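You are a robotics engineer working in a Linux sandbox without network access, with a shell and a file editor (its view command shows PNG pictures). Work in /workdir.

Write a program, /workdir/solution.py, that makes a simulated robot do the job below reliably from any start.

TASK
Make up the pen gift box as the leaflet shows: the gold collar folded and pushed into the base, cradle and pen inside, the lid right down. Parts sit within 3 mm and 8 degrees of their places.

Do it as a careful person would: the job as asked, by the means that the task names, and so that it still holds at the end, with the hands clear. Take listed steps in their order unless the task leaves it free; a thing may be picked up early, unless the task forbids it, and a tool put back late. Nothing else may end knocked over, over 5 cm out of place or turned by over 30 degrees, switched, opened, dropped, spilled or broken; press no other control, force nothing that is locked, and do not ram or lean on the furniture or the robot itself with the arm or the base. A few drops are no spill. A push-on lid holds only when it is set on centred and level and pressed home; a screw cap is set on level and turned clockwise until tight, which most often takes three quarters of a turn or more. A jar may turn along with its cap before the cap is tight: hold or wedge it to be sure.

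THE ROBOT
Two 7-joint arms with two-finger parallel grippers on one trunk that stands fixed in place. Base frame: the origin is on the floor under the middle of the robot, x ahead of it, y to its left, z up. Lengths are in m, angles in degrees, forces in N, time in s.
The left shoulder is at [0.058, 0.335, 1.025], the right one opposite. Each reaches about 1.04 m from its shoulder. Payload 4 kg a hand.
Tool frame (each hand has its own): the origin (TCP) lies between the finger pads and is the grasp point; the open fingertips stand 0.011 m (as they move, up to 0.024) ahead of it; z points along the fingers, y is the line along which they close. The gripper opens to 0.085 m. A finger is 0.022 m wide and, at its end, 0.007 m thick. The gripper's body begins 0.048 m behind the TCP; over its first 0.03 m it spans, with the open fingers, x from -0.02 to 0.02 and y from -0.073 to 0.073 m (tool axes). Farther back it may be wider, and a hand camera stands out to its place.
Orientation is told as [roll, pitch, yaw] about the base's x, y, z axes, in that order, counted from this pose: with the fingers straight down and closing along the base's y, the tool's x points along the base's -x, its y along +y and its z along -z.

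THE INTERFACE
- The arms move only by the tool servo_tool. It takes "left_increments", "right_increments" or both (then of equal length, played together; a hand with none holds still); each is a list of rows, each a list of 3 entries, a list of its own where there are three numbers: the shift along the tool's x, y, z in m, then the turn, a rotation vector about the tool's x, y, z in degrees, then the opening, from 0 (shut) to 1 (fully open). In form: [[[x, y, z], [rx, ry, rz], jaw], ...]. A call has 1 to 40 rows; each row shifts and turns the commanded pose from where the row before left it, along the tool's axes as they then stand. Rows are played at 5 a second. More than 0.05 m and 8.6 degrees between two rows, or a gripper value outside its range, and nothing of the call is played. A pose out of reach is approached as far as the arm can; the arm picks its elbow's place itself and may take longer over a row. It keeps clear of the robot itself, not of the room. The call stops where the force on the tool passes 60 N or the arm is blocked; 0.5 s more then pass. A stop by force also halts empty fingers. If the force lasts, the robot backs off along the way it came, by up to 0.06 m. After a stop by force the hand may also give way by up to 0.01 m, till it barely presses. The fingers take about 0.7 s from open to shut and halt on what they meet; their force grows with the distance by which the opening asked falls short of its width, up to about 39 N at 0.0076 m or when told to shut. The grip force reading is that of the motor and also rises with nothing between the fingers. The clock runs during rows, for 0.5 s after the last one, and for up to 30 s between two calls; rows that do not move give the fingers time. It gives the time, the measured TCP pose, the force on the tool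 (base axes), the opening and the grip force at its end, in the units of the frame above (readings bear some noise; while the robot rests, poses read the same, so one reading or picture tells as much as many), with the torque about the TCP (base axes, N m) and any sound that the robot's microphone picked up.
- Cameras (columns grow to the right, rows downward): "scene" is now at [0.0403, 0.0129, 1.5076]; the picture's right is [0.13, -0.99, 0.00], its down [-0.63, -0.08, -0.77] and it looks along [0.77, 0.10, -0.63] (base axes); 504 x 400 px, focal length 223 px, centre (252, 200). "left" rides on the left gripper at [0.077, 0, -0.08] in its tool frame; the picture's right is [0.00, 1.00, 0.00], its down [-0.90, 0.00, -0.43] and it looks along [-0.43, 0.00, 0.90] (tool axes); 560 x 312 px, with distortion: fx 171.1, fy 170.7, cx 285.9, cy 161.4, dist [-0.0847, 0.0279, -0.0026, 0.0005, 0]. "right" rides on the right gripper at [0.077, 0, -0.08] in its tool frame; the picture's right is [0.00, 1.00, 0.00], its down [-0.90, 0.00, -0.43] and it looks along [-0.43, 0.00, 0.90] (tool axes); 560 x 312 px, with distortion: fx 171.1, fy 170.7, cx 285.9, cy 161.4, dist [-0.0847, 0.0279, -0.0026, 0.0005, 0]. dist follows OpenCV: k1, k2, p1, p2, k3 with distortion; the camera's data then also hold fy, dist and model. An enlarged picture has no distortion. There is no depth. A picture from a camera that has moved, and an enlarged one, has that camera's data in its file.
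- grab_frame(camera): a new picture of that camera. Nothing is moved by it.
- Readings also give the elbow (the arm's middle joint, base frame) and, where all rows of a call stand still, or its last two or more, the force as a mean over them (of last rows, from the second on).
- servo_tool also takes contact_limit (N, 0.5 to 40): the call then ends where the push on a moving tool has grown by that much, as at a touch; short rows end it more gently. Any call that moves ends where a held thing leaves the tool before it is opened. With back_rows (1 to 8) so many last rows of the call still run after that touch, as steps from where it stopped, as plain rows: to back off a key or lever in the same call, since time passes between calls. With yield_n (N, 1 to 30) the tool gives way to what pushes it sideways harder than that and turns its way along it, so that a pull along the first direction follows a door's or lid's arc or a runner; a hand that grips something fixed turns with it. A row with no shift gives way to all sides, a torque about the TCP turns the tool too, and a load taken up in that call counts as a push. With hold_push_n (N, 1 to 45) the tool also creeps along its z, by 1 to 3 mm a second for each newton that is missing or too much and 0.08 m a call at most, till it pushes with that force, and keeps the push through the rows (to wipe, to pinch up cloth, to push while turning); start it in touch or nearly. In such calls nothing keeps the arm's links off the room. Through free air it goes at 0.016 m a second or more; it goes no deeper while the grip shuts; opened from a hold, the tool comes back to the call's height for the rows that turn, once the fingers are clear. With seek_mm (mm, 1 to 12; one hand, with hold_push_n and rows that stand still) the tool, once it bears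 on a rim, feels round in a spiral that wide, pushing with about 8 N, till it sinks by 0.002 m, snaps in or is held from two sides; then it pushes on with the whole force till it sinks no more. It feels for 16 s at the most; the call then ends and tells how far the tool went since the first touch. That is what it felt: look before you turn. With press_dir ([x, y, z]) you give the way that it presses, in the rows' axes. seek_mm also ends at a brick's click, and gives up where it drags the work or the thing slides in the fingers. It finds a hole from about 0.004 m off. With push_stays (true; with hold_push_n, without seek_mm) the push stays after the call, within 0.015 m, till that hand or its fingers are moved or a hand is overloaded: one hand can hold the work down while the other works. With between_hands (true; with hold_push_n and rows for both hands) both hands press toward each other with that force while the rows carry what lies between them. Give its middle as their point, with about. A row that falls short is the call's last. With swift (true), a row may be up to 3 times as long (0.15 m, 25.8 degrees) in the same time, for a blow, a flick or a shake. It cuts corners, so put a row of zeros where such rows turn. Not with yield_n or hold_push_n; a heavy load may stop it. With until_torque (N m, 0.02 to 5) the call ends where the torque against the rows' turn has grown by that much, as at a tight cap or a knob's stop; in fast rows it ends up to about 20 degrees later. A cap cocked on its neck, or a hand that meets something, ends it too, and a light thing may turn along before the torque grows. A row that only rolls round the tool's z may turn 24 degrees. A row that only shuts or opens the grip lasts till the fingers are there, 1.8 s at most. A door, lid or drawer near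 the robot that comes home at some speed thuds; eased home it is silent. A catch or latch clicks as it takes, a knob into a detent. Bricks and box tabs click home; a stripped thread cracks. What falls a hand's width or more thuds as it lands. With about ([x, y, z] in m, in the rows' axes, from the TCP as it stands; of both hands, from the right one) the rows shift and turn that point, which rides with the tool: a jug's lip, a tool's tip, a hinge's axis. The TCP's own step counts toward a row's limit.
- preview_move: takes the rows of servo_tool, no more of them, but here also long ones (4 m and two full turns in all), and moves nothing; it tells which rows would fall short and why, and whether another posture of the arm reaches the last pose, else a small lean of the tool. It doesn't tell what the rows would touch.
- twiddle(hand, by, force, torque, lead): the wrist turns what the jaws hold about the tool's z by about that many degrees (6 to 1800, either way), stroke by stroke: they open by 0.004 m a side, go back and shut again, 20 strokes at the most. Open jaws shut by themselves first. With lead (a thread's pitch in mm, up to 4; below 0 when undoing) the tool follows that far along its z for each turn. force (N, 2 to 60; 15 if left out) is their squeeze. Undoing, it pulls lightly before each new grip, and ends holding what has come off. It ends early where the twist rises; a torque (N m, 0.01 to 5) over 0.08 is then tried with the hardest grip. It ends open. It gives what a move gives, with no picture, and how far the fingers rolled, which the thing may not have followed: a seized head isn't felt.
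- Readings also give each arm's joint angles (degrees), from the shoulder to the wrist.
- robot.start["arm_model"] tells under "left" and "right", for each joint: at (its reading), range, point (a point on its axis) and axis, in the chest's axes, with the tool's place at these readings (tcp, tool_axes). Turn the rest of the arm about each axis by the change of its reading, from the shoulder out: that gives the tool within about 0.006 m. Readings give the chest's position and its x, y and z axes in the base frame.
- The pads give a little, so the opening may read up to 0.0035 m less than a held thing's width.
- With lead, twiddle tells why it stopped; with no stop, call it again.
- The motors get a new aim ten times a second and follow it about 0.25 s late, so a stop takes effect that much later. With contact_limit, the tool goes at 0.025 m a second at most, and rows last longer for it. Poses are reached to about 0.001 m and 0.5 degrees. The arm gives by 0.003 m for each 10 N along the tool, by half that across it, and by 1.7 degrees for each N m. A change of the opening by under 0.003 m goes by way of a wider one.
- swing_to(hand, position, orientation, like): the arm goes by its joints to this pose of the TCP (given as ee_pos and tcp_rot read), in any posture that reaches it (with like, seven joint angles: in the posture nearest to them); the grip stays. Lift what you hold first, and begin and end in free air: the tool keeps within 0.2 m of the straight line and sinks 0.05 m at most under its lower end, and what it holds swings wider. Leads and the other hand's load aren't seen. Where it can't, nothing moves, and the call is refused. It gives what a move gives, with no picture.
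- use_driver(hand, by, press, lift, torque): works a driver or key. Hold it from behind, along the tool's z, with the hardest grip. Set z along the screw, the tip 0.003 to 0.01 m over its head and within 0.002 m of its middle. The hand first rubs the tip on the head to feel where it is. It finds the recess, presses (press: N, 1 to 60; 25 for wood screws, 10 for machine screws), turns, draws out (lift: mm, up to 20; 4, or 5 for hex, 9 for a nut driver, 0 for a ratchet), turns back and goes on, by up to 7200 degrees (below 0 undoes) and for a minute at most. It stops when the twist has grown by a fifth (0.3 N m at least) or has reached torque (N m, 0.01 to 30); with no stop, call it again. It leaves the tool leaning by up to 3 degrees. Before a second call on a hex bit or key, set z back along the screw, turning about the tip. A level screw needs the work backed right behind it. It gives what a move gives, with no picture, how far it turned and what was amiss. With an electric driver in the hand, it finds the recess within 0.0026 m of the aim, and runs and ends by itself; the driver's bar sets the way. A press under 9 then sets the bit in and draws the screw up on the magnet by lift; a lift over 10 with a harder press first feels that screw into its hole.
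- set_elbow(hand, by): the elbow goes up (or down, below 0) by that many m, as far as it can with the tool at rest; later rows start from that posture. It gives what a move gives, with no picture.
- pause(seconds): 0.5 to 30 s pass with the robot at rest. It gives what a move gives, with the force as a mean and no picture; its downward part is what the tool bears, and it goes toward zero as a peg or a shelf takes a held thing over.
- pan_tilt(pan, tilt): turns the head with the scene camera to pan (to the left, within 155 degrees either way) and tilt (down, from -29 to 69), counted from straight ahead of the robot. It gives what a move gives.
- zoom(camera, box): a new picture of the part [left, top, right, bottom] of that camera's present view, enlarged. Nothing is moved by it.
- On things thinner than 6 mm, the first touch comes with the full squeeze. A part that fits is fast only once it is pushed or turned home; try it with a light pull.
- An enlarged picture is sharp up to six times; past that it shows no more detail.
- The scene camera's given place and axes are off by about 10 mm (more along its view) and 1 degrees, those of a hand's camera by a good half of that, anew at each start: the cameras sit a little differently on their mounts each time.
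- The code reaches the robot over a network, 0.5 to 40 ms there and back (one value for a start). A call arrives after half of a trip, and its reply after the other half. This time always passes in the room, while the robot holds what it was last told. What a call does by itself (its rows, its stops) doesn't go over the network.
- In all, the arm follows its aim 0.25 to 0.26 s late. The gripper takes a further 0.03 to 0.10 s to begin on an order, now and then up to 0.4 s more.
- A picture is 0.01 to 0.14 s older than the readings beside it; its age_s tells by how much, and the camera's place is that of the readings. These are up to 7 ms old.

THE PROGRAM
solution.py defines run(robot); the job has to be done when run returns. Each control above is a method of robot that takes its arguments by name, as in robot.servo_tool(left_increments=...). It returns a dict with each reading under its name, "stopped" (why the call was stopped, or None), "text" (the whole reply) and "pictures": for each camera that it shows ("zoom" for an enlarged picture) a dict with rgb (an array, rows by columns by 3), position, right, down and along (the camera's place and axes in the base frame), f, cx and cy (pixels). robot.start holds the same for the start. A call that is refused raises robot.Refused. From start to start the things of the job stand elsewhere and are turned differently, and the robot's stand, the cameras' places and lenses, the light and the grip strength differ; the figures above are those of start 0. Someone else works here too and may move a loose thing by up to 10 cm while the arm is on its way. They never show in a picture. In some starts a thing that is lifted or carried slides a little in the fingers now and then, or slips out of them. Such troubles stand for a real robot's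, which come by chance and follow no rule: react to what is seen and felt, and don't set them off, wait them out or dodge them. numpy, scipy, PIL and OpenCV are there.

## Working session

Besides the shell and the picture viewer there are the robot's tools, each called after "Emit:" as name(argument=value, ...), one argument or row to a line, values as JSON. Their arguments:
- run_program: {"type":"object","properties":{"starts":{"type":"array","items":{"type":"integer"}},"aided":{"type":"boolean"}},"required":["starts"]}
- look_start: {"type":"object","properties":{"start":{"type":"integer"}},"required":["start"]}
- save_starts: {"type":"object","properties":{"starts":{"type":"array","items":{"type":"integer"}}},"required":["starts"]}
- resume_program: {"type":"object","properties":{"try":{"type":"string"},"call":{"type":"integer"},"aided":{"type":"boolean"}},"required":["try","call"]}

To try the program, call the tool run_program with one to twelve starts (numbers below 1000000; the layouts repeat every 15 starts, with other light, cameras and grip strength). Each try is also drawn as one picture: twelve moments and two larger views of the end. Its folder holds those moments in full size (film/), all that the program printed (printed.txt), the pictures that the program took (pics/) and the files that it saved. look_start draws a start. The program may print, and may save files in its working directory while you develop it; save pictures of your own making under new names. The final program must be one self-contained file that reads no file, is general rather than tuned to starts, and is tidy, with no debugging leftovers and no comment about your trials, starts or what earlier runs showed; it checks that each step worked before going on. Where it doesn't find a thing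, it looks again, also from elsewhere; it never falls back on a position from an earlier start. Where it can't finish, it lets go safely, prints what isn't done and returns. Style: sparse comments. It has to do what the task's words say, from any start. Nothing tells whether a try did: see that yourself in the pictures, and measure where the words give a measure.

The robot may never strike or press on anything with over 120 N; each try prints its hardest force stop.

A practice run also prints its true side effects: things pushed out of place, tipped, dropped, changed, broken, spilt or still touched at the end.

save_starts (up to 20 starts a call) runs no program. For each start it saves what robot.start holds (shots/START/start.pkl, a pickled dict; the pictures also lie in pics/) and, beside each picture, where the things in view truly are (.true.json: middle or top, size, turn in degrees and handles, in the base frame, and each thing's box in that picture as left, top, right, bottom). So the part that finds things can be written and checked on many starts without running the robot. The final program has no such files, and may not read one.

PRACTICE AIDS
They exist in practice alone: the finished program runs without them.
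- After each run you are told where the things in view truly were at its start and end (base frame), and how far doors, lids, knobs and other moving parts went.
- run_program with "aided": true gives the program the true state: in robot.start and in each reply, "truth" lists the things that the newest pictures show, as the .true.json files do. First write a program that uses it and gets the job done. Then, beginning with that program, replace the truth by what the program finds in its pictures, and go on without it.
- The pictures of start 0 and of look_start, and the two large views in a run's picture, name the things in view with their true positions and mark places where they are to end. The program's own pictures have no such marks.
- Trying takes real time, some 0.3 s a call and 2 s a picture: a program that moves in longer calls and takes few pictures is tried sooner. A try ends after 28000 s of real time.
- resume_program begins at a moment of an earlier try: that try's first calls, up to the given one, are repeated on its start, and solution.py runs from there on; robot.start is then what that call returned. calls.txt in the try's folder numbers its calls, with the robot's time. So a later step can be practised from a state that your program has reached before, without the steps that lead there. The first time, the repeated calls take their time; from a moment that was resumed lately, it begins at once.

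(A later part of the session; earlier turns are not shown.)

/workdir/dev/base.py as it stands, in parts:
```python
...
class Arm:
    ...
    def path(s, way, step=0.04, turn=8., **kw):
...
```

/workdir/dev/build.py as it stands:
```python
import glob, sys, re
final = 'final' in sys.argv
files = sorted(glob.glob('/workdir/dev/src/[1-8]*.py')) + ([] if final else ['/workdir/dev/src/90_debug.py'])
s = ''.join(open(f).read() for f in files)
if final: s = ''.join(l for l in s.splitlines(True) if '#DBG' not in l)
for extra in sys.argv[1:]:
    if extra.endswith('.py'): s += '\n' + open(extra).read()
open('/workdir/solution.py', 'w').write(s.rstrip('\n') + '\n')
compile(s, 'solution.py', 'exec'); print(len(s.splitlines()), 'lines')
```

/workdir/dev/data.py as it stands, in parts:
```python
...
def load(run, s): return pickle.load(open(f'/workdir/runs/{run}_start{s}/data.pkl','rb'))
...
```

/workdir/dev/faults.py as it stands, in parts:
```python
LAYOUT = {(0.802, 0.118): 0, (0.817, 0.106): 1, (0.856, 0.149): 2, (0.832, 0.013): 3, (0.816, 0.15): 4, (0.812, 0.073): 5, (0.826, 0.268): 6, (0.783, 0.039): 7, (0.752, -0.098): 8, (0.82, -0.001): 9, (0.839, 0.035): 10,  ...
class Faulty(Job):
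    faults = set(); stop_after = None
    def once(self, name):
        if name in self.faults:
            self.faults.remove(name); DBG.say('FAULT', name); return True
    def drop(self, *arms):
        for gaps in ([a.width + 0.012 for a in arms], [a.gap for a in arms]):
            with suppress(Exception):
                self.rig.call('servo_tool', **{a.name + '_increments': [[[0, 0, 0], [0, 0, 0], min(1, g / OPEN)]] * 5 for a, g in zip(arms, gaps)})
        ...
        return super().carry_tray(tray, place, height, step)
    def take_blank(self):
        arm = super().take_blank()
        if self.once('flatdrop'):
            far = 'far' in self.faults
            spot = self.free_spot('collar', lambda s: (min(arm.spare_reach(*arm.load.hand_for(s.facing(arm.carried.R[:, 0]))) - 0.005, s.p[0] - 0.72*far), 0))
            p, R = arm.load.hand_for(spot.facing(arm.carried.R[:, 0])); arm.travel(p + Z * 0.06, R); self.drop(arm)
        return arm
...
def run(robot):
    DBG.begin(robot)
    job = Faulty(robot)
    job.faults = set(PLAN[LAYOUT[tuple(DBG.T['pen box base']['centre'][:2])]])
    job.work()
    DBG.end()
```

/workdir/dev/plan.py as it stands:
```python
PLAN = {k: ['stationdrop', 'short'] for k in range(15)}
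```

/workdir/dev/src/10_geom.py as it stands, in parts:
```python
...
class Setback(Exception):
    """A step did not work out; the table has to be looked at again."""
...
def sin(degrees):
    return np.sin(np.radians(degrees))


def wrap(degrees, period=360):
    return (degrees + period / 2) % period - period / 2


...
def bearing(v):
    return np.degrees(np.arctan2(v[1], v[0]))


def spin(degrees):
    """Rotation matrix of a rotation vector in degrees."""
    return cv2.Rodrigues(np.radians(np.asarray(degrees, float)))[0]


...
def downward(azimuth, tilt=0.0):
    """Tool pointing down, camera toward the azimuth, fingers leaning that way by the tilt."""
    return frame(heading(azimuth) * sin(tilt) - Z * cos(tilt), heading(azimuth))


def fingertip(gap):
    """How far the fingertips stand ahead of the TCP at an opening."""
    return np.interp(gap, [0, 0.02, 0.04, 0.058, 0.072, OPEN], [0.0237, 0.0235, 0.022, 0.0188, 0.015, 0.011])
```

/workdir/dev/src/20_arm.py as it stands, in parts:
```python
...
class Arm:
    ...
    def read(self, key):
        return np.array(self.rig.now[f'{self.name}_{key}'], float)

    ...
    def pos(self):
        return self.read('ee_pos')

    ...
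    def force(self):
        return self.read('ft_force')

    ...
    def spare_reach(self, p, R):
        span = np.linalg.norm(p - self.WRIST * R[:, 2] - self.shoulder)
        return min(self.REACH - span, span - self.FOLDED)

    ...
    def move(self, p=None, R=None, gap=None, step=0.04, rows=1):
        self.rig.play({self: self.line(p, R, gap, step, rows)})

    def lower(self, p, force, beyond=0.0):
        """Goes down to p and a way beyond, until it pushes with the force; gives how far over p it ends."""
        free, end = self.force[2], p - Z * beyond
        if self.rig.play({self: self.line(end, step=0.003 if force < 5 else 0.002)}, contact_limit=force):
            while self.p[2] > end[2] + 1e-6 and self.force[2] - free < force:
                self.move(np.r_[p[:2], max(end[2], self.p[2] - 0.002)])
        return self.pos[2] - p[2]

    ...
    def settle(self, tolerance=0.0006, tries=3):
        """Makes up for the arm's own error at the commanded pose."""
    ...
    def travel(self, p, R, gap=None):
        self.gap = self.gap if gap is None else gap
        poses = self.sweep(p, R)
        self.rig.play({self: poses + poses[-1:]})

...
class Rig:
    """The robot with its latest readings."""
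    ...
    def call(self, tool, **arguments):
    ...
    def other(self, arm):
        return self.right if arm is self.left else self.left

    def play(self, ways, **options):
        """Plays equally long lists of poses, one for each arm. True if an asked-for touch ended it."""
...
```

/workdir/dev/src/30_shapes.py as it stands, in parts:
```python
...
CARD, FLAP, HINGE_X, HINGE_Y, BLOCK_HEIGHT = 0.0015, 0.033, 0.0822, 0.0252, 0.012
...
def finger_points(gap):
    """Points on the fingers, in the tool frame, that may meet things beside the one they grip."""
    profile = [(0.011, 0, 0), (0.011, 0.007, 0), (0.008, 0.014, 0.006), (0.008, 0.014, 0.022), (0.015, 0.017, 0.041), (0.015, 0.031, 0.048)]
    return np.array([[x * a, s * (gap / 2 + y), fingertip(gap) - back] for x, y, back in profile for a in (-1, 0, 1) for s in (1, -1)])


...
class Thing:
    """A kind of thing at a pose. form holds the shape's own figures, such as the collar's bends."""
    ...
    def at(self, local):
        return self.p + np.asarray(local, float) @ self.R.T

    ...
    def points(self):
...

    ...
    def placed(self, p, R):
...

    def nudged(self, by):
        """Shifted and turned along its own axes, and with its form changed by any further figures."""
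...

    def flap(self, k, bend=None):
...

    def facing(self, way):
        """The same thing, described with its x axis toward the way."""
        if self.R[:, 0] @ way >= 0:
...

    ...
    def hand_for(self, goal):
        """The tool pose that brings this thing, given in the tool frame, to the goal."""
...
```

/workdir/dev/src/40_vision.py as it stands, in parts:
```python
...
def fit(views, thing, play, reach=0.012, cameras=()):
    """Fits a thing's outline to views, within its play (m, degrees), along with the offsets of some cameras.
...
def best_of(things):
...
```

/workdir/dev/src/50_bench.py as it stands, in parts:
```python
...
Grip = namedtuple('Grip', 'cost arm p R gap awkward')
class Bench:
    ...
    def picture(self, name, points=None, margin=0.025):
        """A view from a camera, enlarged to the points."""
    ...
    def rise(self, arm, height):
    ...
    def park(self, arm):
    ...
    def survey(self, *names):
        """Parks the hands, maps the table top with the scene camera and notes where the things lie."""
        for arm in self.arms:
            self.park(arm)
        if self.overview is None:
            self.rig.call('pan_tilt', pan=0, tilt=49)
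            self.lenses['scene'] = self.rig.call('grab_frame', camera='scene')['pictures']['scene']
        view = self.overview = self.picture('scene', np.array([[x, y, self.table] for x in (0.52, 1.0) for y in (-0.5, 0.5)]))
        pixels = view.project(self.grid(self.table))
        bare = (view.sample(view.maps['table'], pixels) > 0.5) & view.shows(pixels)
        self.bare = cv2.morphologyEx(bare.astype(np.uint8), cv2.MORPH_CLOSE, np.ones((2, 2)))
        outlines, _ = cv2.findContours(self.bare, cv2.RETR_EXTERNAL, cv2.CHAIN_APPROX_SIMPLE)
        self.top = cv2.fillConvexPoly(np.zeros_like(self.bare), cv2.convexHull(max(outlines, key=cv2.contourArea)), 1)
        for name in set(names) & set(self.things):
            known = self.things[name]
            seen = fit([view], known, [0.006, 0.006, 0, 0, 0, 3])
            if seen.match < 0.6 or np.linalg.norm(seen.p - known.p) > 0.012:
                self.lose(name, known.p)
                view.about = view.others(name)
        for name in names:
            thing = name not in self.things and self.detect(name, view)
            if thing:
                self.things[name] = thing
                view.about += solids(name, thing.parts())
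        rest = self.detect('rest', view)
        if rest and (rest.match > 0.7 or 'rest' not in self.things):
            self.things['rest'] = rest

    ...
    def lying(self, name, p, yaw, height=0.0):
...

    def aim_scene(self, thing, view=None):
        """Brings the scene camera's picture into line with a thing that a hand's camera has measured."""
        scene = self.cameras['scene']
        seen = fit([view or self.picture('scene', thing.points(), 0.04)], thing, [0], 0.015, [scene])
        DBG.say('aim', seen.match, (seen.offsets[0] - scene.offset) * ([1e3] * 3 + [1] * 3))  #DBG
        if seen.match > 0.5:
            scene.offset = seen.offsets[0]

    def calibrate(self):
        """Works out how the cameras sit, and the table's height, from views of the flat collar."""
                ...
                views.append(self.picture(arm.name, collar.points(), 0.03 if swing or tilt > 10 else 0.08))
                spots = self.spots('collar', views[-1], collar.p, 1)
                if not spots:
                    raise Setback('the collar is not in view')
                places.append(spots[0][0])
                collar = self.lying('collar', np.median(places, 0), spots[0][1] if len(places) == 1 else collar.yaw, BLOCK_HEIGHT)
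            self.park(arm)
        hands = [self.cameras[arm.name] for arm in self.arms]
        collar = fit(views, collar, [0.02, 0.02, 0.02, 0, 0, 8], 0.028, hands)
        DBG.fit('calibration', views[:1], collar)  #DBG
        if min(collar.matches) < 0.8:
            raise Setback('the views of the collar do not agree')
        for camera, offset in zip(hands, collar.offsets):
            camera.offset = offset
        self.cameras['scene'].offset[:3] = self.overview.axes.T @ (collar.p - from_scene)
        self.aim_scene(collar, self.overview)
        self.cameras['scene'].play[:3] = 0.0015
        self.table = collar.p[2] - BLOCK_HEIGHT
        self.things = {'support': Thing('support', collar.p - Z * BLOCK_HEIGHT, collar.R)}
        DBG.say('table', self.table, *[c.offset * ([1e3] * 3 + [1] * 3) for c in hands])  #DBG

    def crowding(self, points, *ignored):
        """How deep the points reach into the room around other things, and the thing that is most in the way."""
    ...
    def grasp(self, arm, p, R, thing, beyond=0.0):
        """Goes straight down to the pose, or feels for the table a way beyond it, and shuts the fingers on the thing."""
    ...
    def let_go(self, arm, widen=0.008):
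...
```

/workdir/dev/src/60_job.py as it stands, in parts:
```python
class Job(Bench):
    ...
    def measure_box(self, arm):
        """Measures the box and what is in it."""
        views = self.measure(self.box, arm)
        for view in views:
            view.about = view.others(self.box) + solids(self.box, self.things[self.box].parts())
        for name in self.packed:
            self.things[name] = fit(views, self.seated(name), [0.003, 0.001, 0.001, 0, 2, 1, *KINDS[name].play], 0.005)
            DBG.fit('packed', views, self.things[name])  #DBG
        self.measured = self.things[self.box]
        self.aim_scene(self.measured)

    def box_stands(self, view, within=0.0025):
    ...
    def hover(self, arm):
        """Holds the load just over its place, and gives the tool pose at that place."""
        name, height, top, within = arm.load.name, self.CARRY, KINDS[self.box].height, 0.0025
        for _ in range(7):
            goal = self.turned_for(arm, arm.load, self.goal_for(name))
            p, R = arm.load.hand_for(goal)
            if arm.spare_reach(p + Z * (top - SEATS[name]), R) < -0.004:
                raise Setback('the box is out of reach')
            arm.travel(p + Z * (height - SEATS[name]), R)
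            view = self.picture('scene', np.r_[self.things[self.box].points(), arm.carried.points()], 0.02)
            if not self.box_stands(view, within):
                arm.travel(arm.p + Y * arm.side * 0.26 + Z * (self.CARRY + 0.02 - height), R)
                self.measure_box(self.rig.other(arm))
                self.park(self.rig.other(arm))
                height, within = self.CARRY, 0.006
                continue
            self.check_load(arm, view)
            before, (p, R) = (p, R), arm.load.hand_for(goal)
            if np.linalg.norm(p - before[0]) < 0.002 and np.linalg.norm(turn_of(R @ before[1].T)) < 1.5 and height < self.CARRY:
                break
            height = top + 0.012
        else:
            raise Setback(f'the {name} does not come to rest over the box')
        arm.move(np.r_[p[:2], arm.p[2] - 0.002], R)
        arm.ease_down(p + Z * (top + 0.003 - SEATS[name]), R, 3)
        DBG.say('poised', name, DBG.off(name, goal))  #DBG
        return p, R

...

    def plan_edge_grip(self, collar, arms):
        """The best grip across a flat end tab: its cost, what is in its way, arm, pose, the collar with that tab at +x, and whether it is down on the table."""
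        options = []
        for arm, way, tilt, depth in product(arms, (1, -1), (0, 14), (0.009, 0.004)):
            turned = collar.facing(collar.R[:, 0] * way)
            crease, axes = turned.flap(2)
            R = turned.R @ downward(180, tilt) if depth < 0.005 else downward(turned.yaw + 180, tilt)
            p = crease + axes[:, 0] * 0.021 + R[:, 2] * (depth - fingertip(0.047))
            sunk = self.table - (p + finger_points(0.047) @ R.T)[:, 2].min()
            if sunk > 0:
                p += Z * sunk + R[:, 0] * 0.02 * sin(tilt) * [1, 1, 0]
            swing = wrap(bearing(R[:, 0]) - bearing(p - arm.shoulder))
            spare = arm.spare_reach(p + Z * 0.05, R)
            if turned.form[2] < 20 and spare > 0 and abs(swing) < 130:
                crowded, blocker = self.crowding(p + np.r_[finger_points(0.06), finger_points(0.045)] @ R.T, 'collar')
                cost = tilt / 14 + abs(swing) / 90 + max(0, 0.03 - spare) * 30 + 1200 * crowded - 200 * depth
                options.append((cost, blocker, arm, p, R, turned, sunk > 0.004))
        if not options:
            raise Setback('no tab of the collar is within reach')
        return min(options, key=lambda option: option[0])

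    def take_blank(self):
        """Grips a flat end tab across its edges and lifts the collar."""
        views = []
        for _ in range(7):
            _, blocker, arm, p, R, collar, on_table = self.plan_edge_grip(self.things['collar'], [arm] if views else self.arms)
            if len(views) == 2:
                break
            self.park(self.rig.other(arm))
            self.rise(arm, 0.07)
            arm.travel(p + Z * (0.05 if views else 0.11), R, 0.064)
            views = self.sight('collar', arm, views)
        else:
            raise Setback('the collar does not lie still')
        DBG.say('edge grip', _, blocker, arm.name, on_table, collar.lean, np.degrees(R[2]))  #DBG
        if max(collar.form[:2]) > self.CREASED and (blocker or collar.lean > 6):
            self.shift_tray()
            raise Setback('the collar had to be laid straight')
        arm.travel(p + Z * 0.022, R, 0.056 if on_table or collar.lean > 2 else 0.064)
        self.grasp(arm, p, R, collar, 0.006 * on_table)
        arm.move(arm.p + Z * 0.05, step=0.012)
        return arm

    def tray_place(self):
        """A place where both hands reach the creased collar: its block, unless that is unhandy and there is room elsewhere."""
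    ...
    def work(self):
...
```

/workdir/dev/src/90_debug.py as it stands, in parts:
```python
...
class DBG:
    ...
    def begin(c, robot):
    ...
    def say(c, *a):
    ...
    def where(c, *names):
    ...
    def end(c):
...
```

```bash
cd /workdir; cat > /tmp/e.py <<'E'
import sys; sys.path.insert(0,'/workdir')
from dev.ed import F
with F('50') as f:
    f.sub("    def aim_scene(", "        DBG.say('aim'", '''    def aim_scene(self, thing, view):
        """Brings the scene camera's view into line with a thing that a hand's camera has measured."""
        scene = self.cameras['scene']
        seen = best_of(fit([view], thing, [0], reach, [scene]) for reach in (0.006, 0.015))
''')
    f.rep("        self.cameras['scene'].play[:3] = 0.0015\n", "        self.cameras['scene'].play /= 7\n")
    f.rep('''        collar = fit(views, collar, [0.02, 0.02, 0.02, 0, 0, 8], 0.028, hands)
''', '''        collar = fit(views, collar, [0.02, 0.02, 0.02, 0, 0, 8], 0.028, hands)
        if min(collar.matches) < 0.9:
            collar = fit(views, collar, [0.02, 0.02, 0.02, 10, 10, 8, *collar.kind.play], 0.02, hands)
''')
    f.rep('''        self.table = collar.p[2] - BLOCK_HEIGHT
        self.things = {'support': Thing('support', collar.p - Z * BLOCK_HEIGHT, collar.R)}
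''', '''        on_block, off_block = collar.p[2] - BLOCK_HEIGHT, collar.points()[:, 2].min()
        self.table = min(on_block, off_block, key=lambda height: abs(height - self.table))
        self.things = {'support': self.lying('support', collar.p, collar.yaw)}
''')
with F('60') as f:
    f.rep('''        self.aim_scene(self.measured)
''', '''        self.park(arm)
        self.aim_scene(self.measured, self.picture('scene', self.measured.points(), 0.04))
''')
    f.rep('''                self.measure_box(self.rig.other(arm))
                self.park(self.rig.other(arm))
''', '''                self.measure_box(self.rig.other(arm))
''')
    f.rep('''        arm.move(arm.p + Z * 0.05, step=0.012)
        return arm
''', '''        arm.move(arm.p + Z * 0.05, step=0.012)
        self.rise(arm, 0.125)
        return arm
''')
s = open('dev/faults.py').read()
s = s.replace("    job.work()\n", """    if job.once('displaced'):
        job.calibrate(); job.survey('base', 'collar'); arm = job.take_blank(); c = arm.origin
        p, R = arm.load.hand_for(c.nudged([0, job.faults.pop(), 0]) if False else c.placed(c.p + SHIFT[int(c.p[0]*1e3) % len(SHIFT)], c.R))
        arm.travel(p + Z * 0.05, R); arm.lower(p - Z * 0.012, 2.5); job.let_go(arm); job.park(arm)
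        DBG.say('displaced', DBG.where('collar')); robot.start.update({k: v for k, v in job.rig.now.items() if k not in ('pictures', 'arm_model')})
        faults = job.faults; job = Faulty(robot); job.faults = faults
    job.work()
""").replace("c.nudged([0, job.faults.pop(), 0]) if False else ", "").replace("class Faulty", "SHIFT = np.array([[-0.05, 0, 0], [-0.085, 0, 0], [-0.04, -0.05, 0], [0, -0.08, 0]])\nclass Faulty")
open('dev/faults.py', 'w').write(s)
E
python3 /tmp/e.py; echo "PLAN = {k: ['displaced', 'short'] for k in range(15)}" > dev/plan.py; python3 dev/build.py dev/faults.py dev/plan.py
```

```text
1912 lines
```

Emit:
run_program(
  starts=[2,4,9,10],
  aided=true,
)

```text
start 2: the program ran to its end; ended at 530 s after 346 calls; force stops 0; side effects: none; picture: runs/051_start2/film.png
truly, at the start (base frame, m): pen box base middle [0.856, 0.149, 0.752], turned 171.0 degrees; gold card collar middle [0.664, 0.11, 0.753], turned -88.0 degrees; velvet pen cradle middle [0.762, 0.315, 0.751], turned -126.0 degrees; lacquer pen middle [0.657, -0.12, 0.746], turned -118.0 degrees; pen box lid middle [0.848, -0.008, 0.75], turned 45.0 degrees; gold card collar left wall middle [0.661, 0.209, 0.753], turned to -0.0 degrees (shut 90.0, open 0.0); gold card collar front wall middle [0.623, 0.109, 0.753], turned to -0.0 degrees (shut 90.0, open 0.0); gold card collar back wall middle [0.706, 0.112, 0.753], turned to -0.0 degrees (shut 90.0, open 0.0); gold card collar right wall middle [0.668, 0.012, 0.753], turned to -0.0 degrees (shut 90.0, open 0.0); pen rest middle [0.7, -0.15, 0.745], turned -90.0 degrees
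truly, at the end (base frame, m): pen box base middle [0.856, 0.149, 0.752], turned 171.0 degrees; gold card collar middle [0.615, 0.111, 0.749], turned -88.0 degrees; velvet pen cradle middle [0.762, 0.315, 0.751], turned -126.0 degrees; lacquer pen middle [0.657, -0.12, 0.746], turned -118.0 degrees; pen box lid middle [0.848, -0.008, 0.75], turned 45.0 degrees; gold card collar left wall middle [0.612, 0.209, 0.749], turned to -0.0 degrees (shut 90.0, open 0.0)
truly, parts that move: gold card collar left wall turns from 90 (shut) to 0 (open) degrees: -0 at the start, -3.6 to 9.2 on the way, -0 at the end; gold card collar front wall turns from 90 (shut) to 0 (open) degrees: -0 at the start, -0 to -0 on the way, 0 at the end; gold card collar back wall turns from 90 (shut) to 0 (open) degrees: -0 at the start, -0 to 0.1 on the way, 0.1 at the end; gold card collar right wall turns from 90 (shut) to 0 (open) degrees: -0 at the start, -0 to -0 on the way, -0 at the end
measuring the table: the views of the collar do not agree
measuring the table: the views of the collar do not agree
measuring the table: the views of the collar do not agree
measuring the table: the views of the collar do not agree
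measuring the table: the views of the collar do not agree
measuring the table: the views of the collar do not agree
measuring the table: the views of the collar do not agree
measuring the table: the views of the collar do not agree
Not done: measuring the table, collar, cradle, pen, lid

start 4: the program ran to its end; ended at 422 s after 285 calls; force stops 0; side effects: none; picture: runs/051_start4/film.png
truly, at the start (base frame, m): pen box base middle [0.816, 0.15, 0.752], turned -13.0 degrees; gold card collar middle [0.65, 0.148, 0.753], turned -86.0 degrees; velvet pen cradle middle [0.737, 0.35, 0.751], turned -135.0 degrees; lacquer pen middle [0.628, -0.245, 0.746], turned -38.0 degrees; pen box lid middle [0.781, -0.044, 0.75], turned 50.0 degrees; pen rest middle [0.63, -0.132, 0.745], turned -104.0 degrees; gold card collar left wall middle [0.642, 0.246, 0.753], turned to -0.0 degrees (shut 90.0, open 0.0); gold card collar front wall middle [0.608, 0.144, 0.753], turned to -0.0 degrees (shut 90.0, open 0.0); gold card collar back wall middle [0.691, 0.151, 0.753], turned to -0.0 degrees (shut 90.0, open 0.0); gold card collar right wall middle [0.657, 0.049, 0.753], turned to -0.0 degrees (shut 90.0, open 0.0)
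truly, at the end (base frame, m): pen box base middle [0.565, -0.075, 0.752], turned -90.0 degrees; gold card collar middle [0.546, 0.15, 0.741], turned -89.0 degrees; velvet pen cradle middle [0.737, 0.35, 0.751], turned -135.0 degrees; lacquer pen middle [0.628, -0.245, 0.746], turned -38.0 degrees; pen box lid middle [0.781, -0.044, 0.75], turned 50.0 degrees; gold card collar left wall middle [0.544, 0.249, 0.741], turned to -0.0 degrees (shut 90.0, open 0.0); gold card collar front wall middle [0.504, 0.15, 0.741], turned to 1.3 degrees (shut 90.0, open 0.0)
truly, parts that move: gold card collar left wall turns from 90 (shut) to 0 (open) degrees: -0 at the start, -3.7 to -0 on the way, -0 at the end; gold card collar front wall turns from 90 (shut) to 0 (open) degrees: -0 at the start, -0 to 1.6 on the way, 1.3 at the end; gold card collar back wall turns from 90 (shut) to 0 (open) degrees: -0 at the start, -0 to 0.1 on the way, 0.1 at the end; gold card collar right wall turns from 90 (shut) to 0 (open) degrees: -0 at the start, -0.1 to -0 on the way, -0.1 at the end
collar: the fingers missed the collar
collar: the fingers missed the collar
collar: the fingers missed the collar
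collar: the fingers missed the collar
collar: the fingers missed the collar
collar: the fingers missed the collar
collar: the fingers missed the collar
collar: the fingers missed the collar
Not done: collar, cradle, pen, lid

start 9: the program ran to its end; ended at 543 s after 351 calls; force stops 0; side effects: none; picture: runs/051_start9/film.png
truly, at the start (base frame, m): pen box base middle [0.82, -0.001, 0.752], turned 59.0 degrees; gold card collar middle [0.665, 0.096, 0.753], turned -103.0 degrees; velvet pen cradle middle [0.786, 0.313, 0.751], turned 30.0 degrees; lacquer pen middle [0.609, -0.125, 0.75], turned -170.0 degrees; pen box lid middle [0.781, -0.239, 0.75], turned 72.0 degrees; pen rest middle [0.635, -0.108, 0.745], turned -91.0 degrees; gold card collar front wall middle [0.624, 0.106, 0.753], turned to -0.0 degrees (shut 90.0, open 0.0); gold card collar left wall middle [0.688, 0.192, 0.753], turned to -0.0 degrees (shut 90.0, open 0.0); gold card collar right wall middle [0.642, 0.0, 0.753], turned to -0.0 degrees (shut 90.0, open 0.0); gold card collar back wall middle [0.706, 0.086, 0.753], turned to -0.0 degrees (shut 90.0, open 0.0)
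truly, at the end (base frame, m): pen box base middle [0.82, -0.001, 0.752], turned 59.0 degrees; gold card collar middle [0.615, 0.096, 0.749], turned -103.0 degrees; velvet pen cradle middle [0.786, 0.313, 0.751], turned 30.0 degrees; lacquer pen middle [0.609, -0.125, 0.75], turned -170.0 degrees; pen box lid middle [0.781, -0.239, 0.75], turned 72.0 degrees; gold card collar left wall middle [0.637, 0.192, 0.749], turned to -0.0 degrees (shut 90.0, open 0.0)
truly, parts that move: gold card collar front wall turns from 90 (shut) to 0 (open) degrees: -0 at the start, -0 to -0 on the way, -0 at the end; gold card collar left wall turns from 90 (shut) to 0 (open) degrees: -0 at the start, -0 to -0 on the way, -0 at the end; gold card collar right wall turns from 90 (shut) to 0 (open) degrees: -0 at the start, -3.7 to 7.2 on the way, 0.4 at the end; gold card collar back wall turns from 90 (shut) to 0 (open) degrees: -0 at the start, -0 to 0.1 on the way, 0.1 at the end
measuring the table: the views of the collar do not agree
measuring the table: the views of the collar do not agree
measuring the table: the views of the collar do not agree
measuring the table: the views of the collar do not agree
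measuring the table: the views of the collar do not agree
measuring the table: the views of the collar do not agree
measuring the table: the views of the collar do not agree
measuring the table: the views of the collar do not agree
Not done: measuring the table, collar, cradle, pen, lid

start 10: the program ran to its end; ended at 380 s after 271 calls; force stops 0; side effects: none; picture: runs/051_start10/film.png
truly, at the start (base frame, m): pen box base middle [0.839, 0.035, 0.752], turned 93.0 degrees; gold card collar middle [0.667, 0.004, 0.753], turned -80.0 degrees; velvet pen cradle middle [0.628, 0.212, 0.751], turned 38.0 degrees; lacquer pen middle [0.608, -0.293, 0.746], turned -47.0 degrees; pen box lid middle [0.788, -0.258, 0.75], turned 150.0 degrees; gold card collar left wall middle [0.65, 0.101, 0.753], turned to -0.0 degrees (shut 90.0, open 0.0); pen rest middle [0.65, -0.2, 0.745], turned -90.0 degrees; gold card collar front wall middle [0.626, -0.004, 0.753], turned to -0.0 degrees (shut 90.0, open 0.0); gold card collar right wall middle [0.685, -0.093, 0.753], turned to -0.0 degrees (shut 90.0, open 0.0); gold card collar back wall middle [0.708, 0.011, 0.753], turned to -0.0 degrees (shut 90.0, open 0.0)
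truly, at the end (base frame, m): pen box base middle [0.574, 0.045, 0.752], turned 75.0 degrees; gold card collar middle [0.575, 0.044, 0.744], turned -105.0 degrees; velvet pen cradle middle [0.628, 0.212, 0.751], turned 38.0 degrees; lacquer pen middle [0.608, -0.293, 0.746], turned -47.0 degrees; pen box lid middle [0.788, -0.258, 0.75], turned 150.0 degrees; pen rest middle [0.65, -0.2, 0.745], turned -90.0 degrees
truly, parts that move: gold card collar left wall turns from 90 (shut) to 0 (open) degrees: -0 at the start, -3.9 to 99.9 on the way, 87.7 at the end; gold card collar front wall turns from 90 (shut) to 0 (open) degrees: -0 at the start, -0 to 87.9 on the way, 87.5 at the end; gold card collar right wall turns from 90 (shut) to 0 (open) degrees: -0 at the start, -4.6 to 89.7 on the way, 88.9 at the end; gold card collar back wall turns from 90 (shut) to 0 (open) degrees: -0 at the start, -0 to 89 on the way, 88.4 at the end
The gift box is made up.
```

```bash
cd /workdir; grep -h "calibration\|displaced" runs/051_start2/log.txt runs/051_start9/log.txt | cut -c1-250 | sed -n '3,4p;13,14p'; grep -n "table \|edge grip\|grasp\|collar  \(left\|right\)" runs/051_start4/log.txt | sed -n 6,22p | cut -c1-200; grep -h -A2 "edge grip.* True" runs/0*/log.txt | grep "grasp" | cut -c1-120
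```

```text
[61 98s] displaced collar[0.615, 0.111, 0.749] y-88.0 t8
[97 149s] #9 collar calibration left [615.4 110.4 748.5] tilt [ 0.1 -7.9] [0.6 0.2 0.2 0.6] m [0.79 0.79 0.8  0.8  0.78 0.79 0.79 0.8  0.81 0.8 ] err [ 0.3 -0.6  0.3] yaw -0.3 walls {'l': 0, 'f': 0, 'b': 0, 'r': 0}
[39 66s] #2 collar calibration left [664.9  95.8 752.3] tilt [-0. -0.] [0. 0. 0. 0.] m [0.99 0.98 1.   0.99 1.   0.99 0.99 0.99 0.98 1.  ] err [-0.1 -0.2  0.1] yaw 0.0 walls {'f': 0, 'l': 0, 'r': 0, 'b': 0}
[64 105s] displaced collar[0.615, 0.096, 0.749] y-103.0 t8
21:[101 151s] table 0.7404 [-1.06  2.07 -3.32 -0.08 -0.31  0.27] [-3.73 -3.44 -3.62  0.39 -0.03 -0.23]
22:[101 151s] DONE measuring the table base[0.816, 0.15, 0.752] y-13.0 t0 collar[0.567, 0.147, 0.741] y-85.0 t0 cradle[0.737, 0.35, 0.751] y-135.0 t0 pen[0.628, -0.245, 0.746] y-38.0 t84 lid[0.781, -0
35:[114 172s] grasp left base width 0.0582 force 30.8 [ 0.2 -0.6 -0.4] [-0.03 -0.2   0.33]
41:[140 206s] #26 collar  right [566.4 146.9 741.3] tilt [0.1 0.3] [ 0.1 -1.  -0.   0.3] m [1.] err [-0.6 -0.1  1.1] yaw 0.2 walls {'l': 0, 'f': 0, 'b': 0, 'r': 0}
42:[143 209s] #27 collar  right [566.3 146.5 741.1] tilt [0.1 0.1] [-0.3 -0.2 -0.   0.6] m [1. 1.] err [-0.7 -0.5  0.9] yaw 0.3 walls {'l': 0, 'f': 0, 'b': 0, 'r': 0}
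43:[143 209s] edge grip -1.1446 None right True 0.1596 [  0.    0.  -57.3]
44:[150 218s] grasp right collar width 0.0411 force 1.3 [-0.5 -0.7  8.5] [0.69 0.65 2.4 ]
45:[151 220s] SETBACK the fingers missed the collar at work:1753 > collar_step:1616 > fold_collar:1576 > take_blank:1877 > take_blank:1398 > grasp:1046
51:[158 233s] #31 collar  right [564.1 146.2 741.4] tilt [0.2 0.1] [ 0.  -0.1 -0.   0.5] m [1.] err [-0.9  0.2  1.1] yaw -0.1 walls {'l': 0, 'f': 1, 'b': 0, 'r': 0}
52:[161 235s] #32 collar  right [564.3 146.1 741.1] tilt [0.2 0.1] [ 0.6  0.5 -0.   0.6] m [1.   0.99] err [-0.7  0.1  0.9] yaw -0.1 walls {'l': 0, 'f': 1, 'b': 0, 'r': 0}
53:[161 235s] edge grip -1.1496 None right True 0.1927 [  0.    0.  -57.3]
54:[169 246s] STOP stopped in row 4 (right hand): the held thing left the tool; the commanded pose is now the measured one take_blank>take_blank>grasp>move
55:[171 248s] grasp right collar width 0.0411 force 3.5 [-2.4 -1.7 14.6] [-0.27  1.68  1.9 ]
56:[172 251s] SETBACK the fingers missed the collar at work:1753 > collar_step:1616 > fold_collar:1576 > take_blank:1877 > take_blank:1398 > grasp:1046
62:[179 264s] #36 collar  right [559.2 146.6 741.4] tilt [0.3 0. ] [ 0.7  0.5 -0.   0.7] m [1.] err [-0.8 -0.4  1.2] yaw -0.3 walls {'l': 0, 'f': 1, 'b': 0, 'r': 0}
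63:[182 266s] #37 collar  right [559.3 146.5 741.1] tilt [0.3 0. ] [ 0.9  0.6 -0.   0.8] m [1.   0.99] err [-0.7 -0.5  0.9] yaw -0.3 walls {'l': 0, 'f': 1, 'b': 0, 'r': 0}
64:[182 266s] edge grip -1.1554 None right True 0.3325 [  0.    0.  -57.3]
[132 198s] STOP stopped in row 4 (right hand): the held thing left the tool; the commanded pose is now the measured one 
[134 201s] grasp right collar width 0.0421 force 3.0 [-1.7 -0.4 10.6] [-1.26  1.1   1.48]
[135 208s] grasp left collar width 0.0465 force 14.1 [-0.3  0.7  7. ] [0.56 0.14 0.52]
[150 218s] grasp right collar width 0.0411 force 1.3 [-0.5 -0.7  8.5] [0.69 0.65 2.4 ]
[151 220s] SETBACK the fingers missed the collar at work:1753 > collar_step:1616 > fold_collar:1576 > take_blank:1877 > 
[169 246s] STOP stopped in row 4 (right hand): the held thing left the tool; the commanded pose is now the measured one 
[171 248s] grasp right collar width 0.0411 force 3.5 [-2.4 -1.7 14.6] [-0.27  1.68  1.9 ]
[191 277s] grasp right collar width 0.0395 force 6.5 [ 0.5 -0.5 10.4] [1.94 1.56 2.3 ]
[192 279s] SETBACK the fingers missed the collar at work:1753 > collar_step:1616 > fold_collar:1576 > take_blank:1877 > 
[209 303s] grasp right collar width 0.0401 force 7.7 [ 1.5  0.3 10.2] [1.24 1.34 2.2 ]
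[210 306s] SETBACK the fingers missed the collar at work:1753 > collar_step:1616 > fold_collar:1576 > take_blank:1877 > 
[225 329s] STOP stopped in row 4 (right hand): the held thing left the tool; the commanded pose is now the measured one 
[227 332s] grasp right collar width 0.0398 force 4.2 [-2.  -1.   8.8] [0.1 2.3 2.4]
[244 358s] grasp right collar width 0.0403 force 6.2 [1.  0.  8.4] [2.79 0.92 2.2 ]
[245 360s] SETBACK the fingers missed the collar at work:1753 > collar_step:1616 > fold_collar:1576 > take_blank:1877 > 
[263 386s] grasp right collar width 0.0409 force 4.9 [ 0.7 -0.8  6.9] [2.27 0.9  2.2 ]
[264 388s] SETBACK the fingers missed the collar at work:1753 > collar_step:1616 > fold_collar:1576 > take_blank:1877 > 
[280 412s] STOP stopped in row 4 (right hand): the held thing left the tool; the commanded pose is now the measured one 
[282 414s] grasp right collar width 0.0412 force 2.0 [-1.9 -1.  10.5] [1.25 1.78 1.8 ]
```

```bash
cd /workdir; for f in $(grep -l "FAULT flatdrop\|FAULT stationdrop\|FAULT halfdrop" runs/0[0-4]*/log.txt | grep -v 049_); do echo "-- $f"; sed -n '/FAULT/,$p' $f | grep "grasp .* collar\|dropped" | cut -c1-170 | sed 's/base\[[^]]*\] y[-0-9.]* t[0-9]* //' | cut -c1-100 | head -4; done; grep -n "" runs/051_start4/calls.txt | sed -n 145,152p | cut -c1-260; sed -n '/^14[4-9] \|^15[01] /p' runs/051_start4/joints.txt | cut -c1-40,100-200
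```

```text
-- runs/030_start18/log.txt
[92 141s] dropped collar[0.6, -0.002, 0.765] y-88.0 t0 cradle[0.768, 0.298, 0.751] y122.0 t0 pen[0.5
-- runs/030_start19/log.txt
[92 138s] dropped collar[0.655, -0.16, 0.759] y-90.0 t4 cradle[0.737, 0.351, 0.751] y-135.0 t0 pen[0
[108 161s] grasp right collar width 0.0471 force 28.8 [0.6 0.7 2.8] [-0.24 -0.32  0.31]
-- runs/030_start29/log.txt
[117 169s] dropped collar[0.6, 0.002, 0.753] y-89.0 t0 cradle[0.758, 0.21, 0.751] y52.0 t0 pen[0.592
[135 196s] grasp left collar width 0.0472 force 26.8 [-0.2 -0.5 -0.4] [ 0.31  0.8  -0.04]
[252 348s] dropped collar[0.584, 0.209, 0.744] y-104.0 t0 cradle[0.584, 0.21, 0.755] y-105.0 t0 pen[
-- runs/031_start16/log.txt
[112 162s] grasp left collar width 0.0474 force 30.4 [ 0.3 -0.8  0.1] [-0.41 -0.67 -0.83]
[352 459s] dropped collar[0.584, -0.09, 0.744] y-89.0 t0 cradle[0.584, -0.091, 0.755] y91.0 t0 pen[0
-- runs/031_start18/log.txt
[91 141s] dropped collar[0.598, -0.005, 0.765] y-88.0 t0 cradle[0.768, 0.298, 0.751] y122.0 t0 pen[0
[109 169s] grasp right collar width 0.0477 force 19.8 [-0.7 -0.9  0.3] [-1.04  0.46  0.58]
[140 214s] grasp right collar width 0.0406 force 0.1 [-0.1  0.1  3.4] [ 1.08 -0.04  2.6 ]
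[158 240s] grasp right collar width 0.0413 force 2.2 [ 0.3 -1.8  4.9] [ 1.18 -0.71  2.6 ]
-- runs/034_start16/log.txt
[114 164s] grasp left collar width 0.0471 force 25.3 [ 0.  -0.2 -0.1] [ 0.46  0.09 -1.03]
-- runs/034_start17/log.txt
[90 142s] dropped collar[0.599, 0.01, 0.747] y-93.0 t7 cradle[0.762, 0.315, 0.751] y-126.0 t0 pen[0.
[113 176s] grasp right collar width 0.0472 force 39.6 [ 0.6 -0.2  0.1] [-0.11 -0.3   1.33]
[380 522s] dropped collar[0.628, -0.046, 0.744] y-105.0 t0 cradle[0.628, -0.046, 0.755] y75.0 t0 pen
-- runs/034_start18/log.txt
[92 138s] dropped collar[0.799, -0.138, 0.752] y-120.0 t6 cradle[0.768, 0.298, 0.751] y122.0 t0 pen[
[113 168s] grasp right collar width 0.048 force 21.0 [ 1.  -1.4  6.3] [ 2.59 -0.97  6.88]
-- runs/034_start29/log.txt
[112 168s] grasp right collar width 0.0475 force 25.7 [-0.1 -0.3  1.3] [-0.46  0.64  0.4 ]
145:145 210.7 s servo_tool
146:146 211.7 s servo_tool
147:147 214.2 s servo_tool
148:148 214.9 s servo_tool
149:149 216.8 s servo_tool
150:150 217.7 s servo_tool
151:151 219.6 s servo_tool
152:152 221.1 s servo_tool
144 fold_collar>take_blank>take_blank>tr[ 27  61 -21  59  20  63  48] [575.  43. 784.]
145 take_blank>grasp>settle>move        [ 28  61 -21  58  20  64  48] [577.  45. 783.]
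146 take_blank>grasp>settle>move        [ 27  61 -21  59  20  63  48] [576.  44. 783.]
147 take_blank>take_blank>grasp>lower   [ 27  63 -20  60  21  61  48] [576.  44. 760.]
148 take_blank>grasp>lower>move         [ 27  63 -20  60  21  61  48] [576.  44. 760.]
149 take_blank>take_blank>grasp>move    [ 27  62 -21  60  21  61  48] [576.  44. 764.]
150 take_blank>take_blank>grasp>move    [ 27  62 -21  60  21  61  48] [576.  44. 764.]
151 take_blank>take_blank>grasp>move    [ 27  62 -21  59  21  61  48] [577.  44. 764.]
```

```bash
cd /workdir; cat > dev/x20.py <<'E'
def run(robot):
    import pickle
    robot.start.setdefault('arm_model', pickle.load(open('/workdir/shots/4/start.pkl', 'rb'))['arm_model'])
    DBG.begin(robot)
    rig = Rig(robot); arm = rig.right
    def truth():
        rig.call('grab_frame', camera='scene'); rig.call('grab_frame', camera='right'); o = DBG.T['gold card collar']
        return Thing('collar', np.array(o['centre'])*[1, 1, 0] + Z*0.74, spin(o['yaw']*Z)).facing(-Y), o
    for tilt, F, gap0, squeeze in TESTS:
        c, o = truth()
        R = downward(c.yaw + 180, tilt)
        tip = c.at([HINGE_X + 0.019, 0, 0]) + R[:, 0] * 0.011 * (tilt > 0) * [1, 1, 0]
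        p = tip - R[:, 2]*fingertip(gap0); p[2] += 0.74 - (p + finger_points(gap0) @ R.T)[:, 2].min()
        try:
            arm.travel(p + Z*0.02, R, gap0); arm.settle(0.001)
            h = arm.lower(p, F, 0.012); f0 = arm.force[2]
            log = []
            for g in np.linspace(gap0, 0.048 - squeeze, 2)[1:]:
                arm.move(gap=g, rows=6); arm.move(rows=2); log.append((round(arm.width*1e3, 1), float(arm.read('gripper_force')), arm.force[2], round((arm.pos[2]-p[2])*1e3, 1)))
            arm.move(arm.p + Z*0.04, step=0.008)
            _, o = truth()
            print('tilt', tilt, 'F', F, 'gap', gap0, 'sq', squeeze, '| h %.1f f %.1f' % (h*1e3, f0), log, 'lifted', o['centre'][2], o['tilt'], 'w %.1f' % (arm.width*1e3), arm.read('gripper_force'))
            arm.lower(p + Z*0.002, 2.5); 
        except Setback as why: print(tilt, F, gap0, squeeze, why)
        with suppress(Setback): arm.move(arm.pos + Z*0.002, gap=0.06, rows=3)
        with suppress(Setback): arm.move(arm.p + Z*0.04)
TESTS = [(0, 2.5, 0.056, 0.0025), (0, 10, 0.056, 0.0025), (0, 20, 0.054, 0.0025), (0, 20, 0.054, 0.0065), (14, 3, 0.056, 0.0025), (14, 12, 0.056, 0.0065), (30, 3, 0.056, 0.0025), (30, 12, 0.056, 0.0065)]
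E
python3 dev/build.py dev/x20.py
```

```text
1878 lines
```

Emit:
resume_program(
  try="051_start4",
  call=143,
  aided=true,
)

```text
start 4: the program ran to its end; ended at 353 s after 136 calls; force stops 0; side effects: none; picture: runs/052_start4/film.png
truly, at the start (base frame, m): pen box base middle [0.816, 0.15, 0.752], turned -13.0 degrees; gold card collar middle [0.65, 0.148, 0.753], turned -86.0 degrees; velvet pen cradle middle [0.737, 0.35, 0.751], turned -135.0 degrees; lacquer pen middle [0.628, -0.245, 0.746], turned -38.0 degrees; pen box lid middle [0.781, -0.044, 0.75], turned 50.0 degrees; pen rest middle [0.63, -0.132, 0.745], turned -104.0 degrees; gold card collar left wall middle [0.642, 0.246, 0.753], turned to -0.0 degrees (shut 90.0, open 0.0); gold card collar front wall middle [0.608, 0.144, 0.753], turned to -0.0 degrees (shut 90.0, open 0.0); gold card collar back wall middle [0.691, 0.151, 0.753], turned to -0.0 degrees (shut 90.0, open 0.0); gold card collar right wall middle [0.657, 0.049, 0.753], turned to -0.0 degrees (shut 90.0, open 0.0)
truly, at the end (base frame, m): pen box base middle [0.565, -0.075, 0.752], turned -90.0 degrees; gold card collar middle [0.554, 0.142, 0.741], turned -86.0 degrees; velvet pen cradle middle [0.737, 0.35, 0.751], turned -135.0 degrees; lacquer pen middle [0.628, -0.245, 0.746], turned -38.0 degrees; pen box lid middle [0.781, -0.044, 0.75], turned 50.0 degrees; gold card collar right wall middle [0.561, 0.043, 0.741], turned to 0.5 degrees (shut 90.0, open 0.0); gold card collar back wall middle [0.596, 0.144, 0.741], turned to 0.3 degrees (shut 90.0, open 0.0); gold card collar front wall middle [0.512, 0.139, 0.741], turned to 1.4 degrees (shut 90.0, open 0.0); wooden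 block middle [0.65, 0.148, 0.746], turned -86.0 degrees; pen rest middle [0.63, -0.132, 0.745], turned -104.0 degrees; gold card collar left wall middle [0.548, 0.24, 0.741], turned to 0.0 degrees (shut 90.0, open 0.0)
truly, parts that move: gold card collar left wall turns from 90 (shut) to 0 (open) degrees: -0 at the start, -3.7 to -0 on the way, 0 at the end; gold card collar front wall turns from 90 (shut) to 0 (open) degrees: -0 at the start, -0 to 1.5 on the way, 1.4 at the end; gold card collar back wall turns from 90 (shut) to 0 (open) degrees: -0 at the start, -0 to 0.3 on the way, 0.3 at the end; gold card collar right wall turns from 90 (shut) to 0 (open) degrees: -0 at the start, -3.4 to 0.5 on the way, 0.5 at the end
tilt 0 F 2.5 gap 0.056 sq 0.0025 | h 0.5 f 3.6 [(45.2, 4.7, np.float64(6.3), np.float64(3.3))] lifted 0.741 0 w 45.8 0.0
tilt 0 F 10 gap 0.056 sq 0.0025 | h 0.4 f 11.9 [(46.3, 5.6, np.float64(14.3), np.float64(2.4))] lifted 0.741 0 w 45.5 0.0
tilt 0 F 20 gap 0.054 sq 0.0025 | h 0.3 f 18.3 [(47.6, 5.7, np.float64(19.3), np.float64(1.9))] lifted 0.741 0 w 45.4 0.0
tilt 0 F 20 gap 0.054 sq 0.0065 | h 0.2 f 17.9 [(43.8, 14.9, np.float64(21.1), np.float64(3.0))] lifted 0.741 0 w 41.6 0.1
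tilt 14 F 3 gap 0.056 sq 0.0025 | h 0.5 f 2.6 [(47.3, 4.4, np.float64(6.3), np.float64(2.3))] lifted 0.773 3 w 47.3 3.6
tilt 14 F 12 gap 0.056 sq 0.0065 | h 0.3 f 12.3 [(47.2, 19.8, np.float64(15.1), np.float64(2.2))] lifted 0.767 3 w 47.2 19.7
tilt 30 F 3 gap 0.056 sq 0.0025 | h 0.6 f 3.4 [(46.9, 8.4, np.float64(7.6), np.float64(1.8))] lifted 0.772 4 w 46.9 6.5
tilt 30 F 12 gap 0.056 sq 0.0065 | h 0.1 f 14.9 [(47.5, 25.1, np.float64(17.8), np.float64(2.0))] lifted 0.764 4 w 47.5 24.7
```

```bash
cd /workdir; cat > /tmp/e.py <<'E'
import sys; sys.path.insert(0,'/workdir')
from dev.ed import F
with F('50') as f:
    f.rep("        if min(collar.matches) < 0.8:\n            raise Setback('the views", "        if min(collar.matches) < 0.68:\n            raise Setback('the views")
with F('60') as f:
    f.sub('    def plan_edge_grip', '    def take_blank', '''    def plan_edge_grip(self, collar, arms):
        """The best grip across a flat end tab, with the collar turned so that this tab is at its +x end."""
        options = []
        for arm, way, tilt, depth in product(arms, (1, -1), (0, 20), (0.009, 0.004)):
            turned = collar.facing(collar.R[:, 0] * way)
            crease, axes = turned.flap(2)
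            R = turned.R @ downward(180, tilt) if depth < 0.005 else downward(turned.yaw + 180, tilt)
            p = crease + axes[:, 0] * 0.021 + R[:, 2] * (depth - fingertip(0.047))
            sunk = self.table - (p + finger_points(0.047) @ R.T)[:, 2].min()
            if sunk > 0:
                p += Z * sunk + R[:, 0] * 0.02 * sin(tilt) * [1, 1, 0]
            # Card that is down on the table is caught only by the corners of leaning fingers.
            low = min((crease + axes @ [0.021, edge, 0])[2] for edge in (HINGE_Y, -HINGE_Y)) < self.table + 0.004
            swing = wrap(bearing(R[:, 0]) - bearing(p - arm.shoulder))
            spare = arm.spare_reach(p + Z * 0.05, R)
            if turned.form[2] < 20 and spare > 0 and abs(swing) < 130 and (tilt or not low):
                crowded, blocker = self.crowding(p + np.r_[finger_points(0.06), finger_points(0.045)] @ R.T, 'collar')
                cost = tilt / 20 + abs(swing) / 90 + max(0, 0.03 - spare) * 30 + 1200 * crowded - 200 * depth
                options.append((Grip(cost, arm, p, R, 0.056 if low or turned.lean > 2 else 0.064, blocker), turned, low))
        if not options:
            raise Setback('no tab of the collar is within reach')
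        return min(options, key=lambda option: option[0].cost)

''')
    f.rep("            _, blocker, arm, p, R, collar, on_table = self.plan_edge_grip(", "            (_, arm, p, R, gap, blocker), collar, low = self.plan_edge_grip(")
    f.rep("arm.name, on_table, collar.lean", "arm.name, low, collar.lean")
    f.rep('''        arm.travel(p + Z * 0.022, R, 0.056 if on_table or collar.lean > 2 else 0.064)
        self.grasp(arm, p, R, collar, 0.006 * on_table)
''', '''        arm.travel(p + Z * 0.022, R, gap)
        self.grasp(arm, p, R, collar, 0.006 * low)
''')
s = open('dev/faults.py').read()
s = s.replace("SHIFT[int(c.p[0]*1e3) % len(SHIFT)]", "SHIFT[job.layout]").replace("SHIFT = np.array([[-0.05, 0, 0], [-0.085, 0, 0], [-0.04, -0.05, 0], [0, -0.08, 0]])\n", "")
s = s.replace("    job.faults = set(PLAN[LAYOUT[tuple(DBG.T['pen box base']['centre'][:2])]])\n", "    job.layout = LAYOUT[tuple(DBG.T['pen box base']['centre'][:2])]; job.faults = set(PLAN[job.layout])\n")
open('dev/faults.py', 'w').write(s)
E
python3 /tmp/e.py; cat > dev/plan.py <<'E'
PLAN = {k: ['displaced', 'short'] for k in range(15)}
SHIFT = {2: [-0.05, 0, 0], 4: [-0.085, 0, 0], 1: [-0.09, -0.02, 0], 9: [-0.09, 0.03, 0], 3: [-0.085, 0.1, 0], 6: [0.085, -0.03, 0]}
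E
python3 dev/build.py dev/faults.py dev/plan.py
```

```text
1914 lines
```

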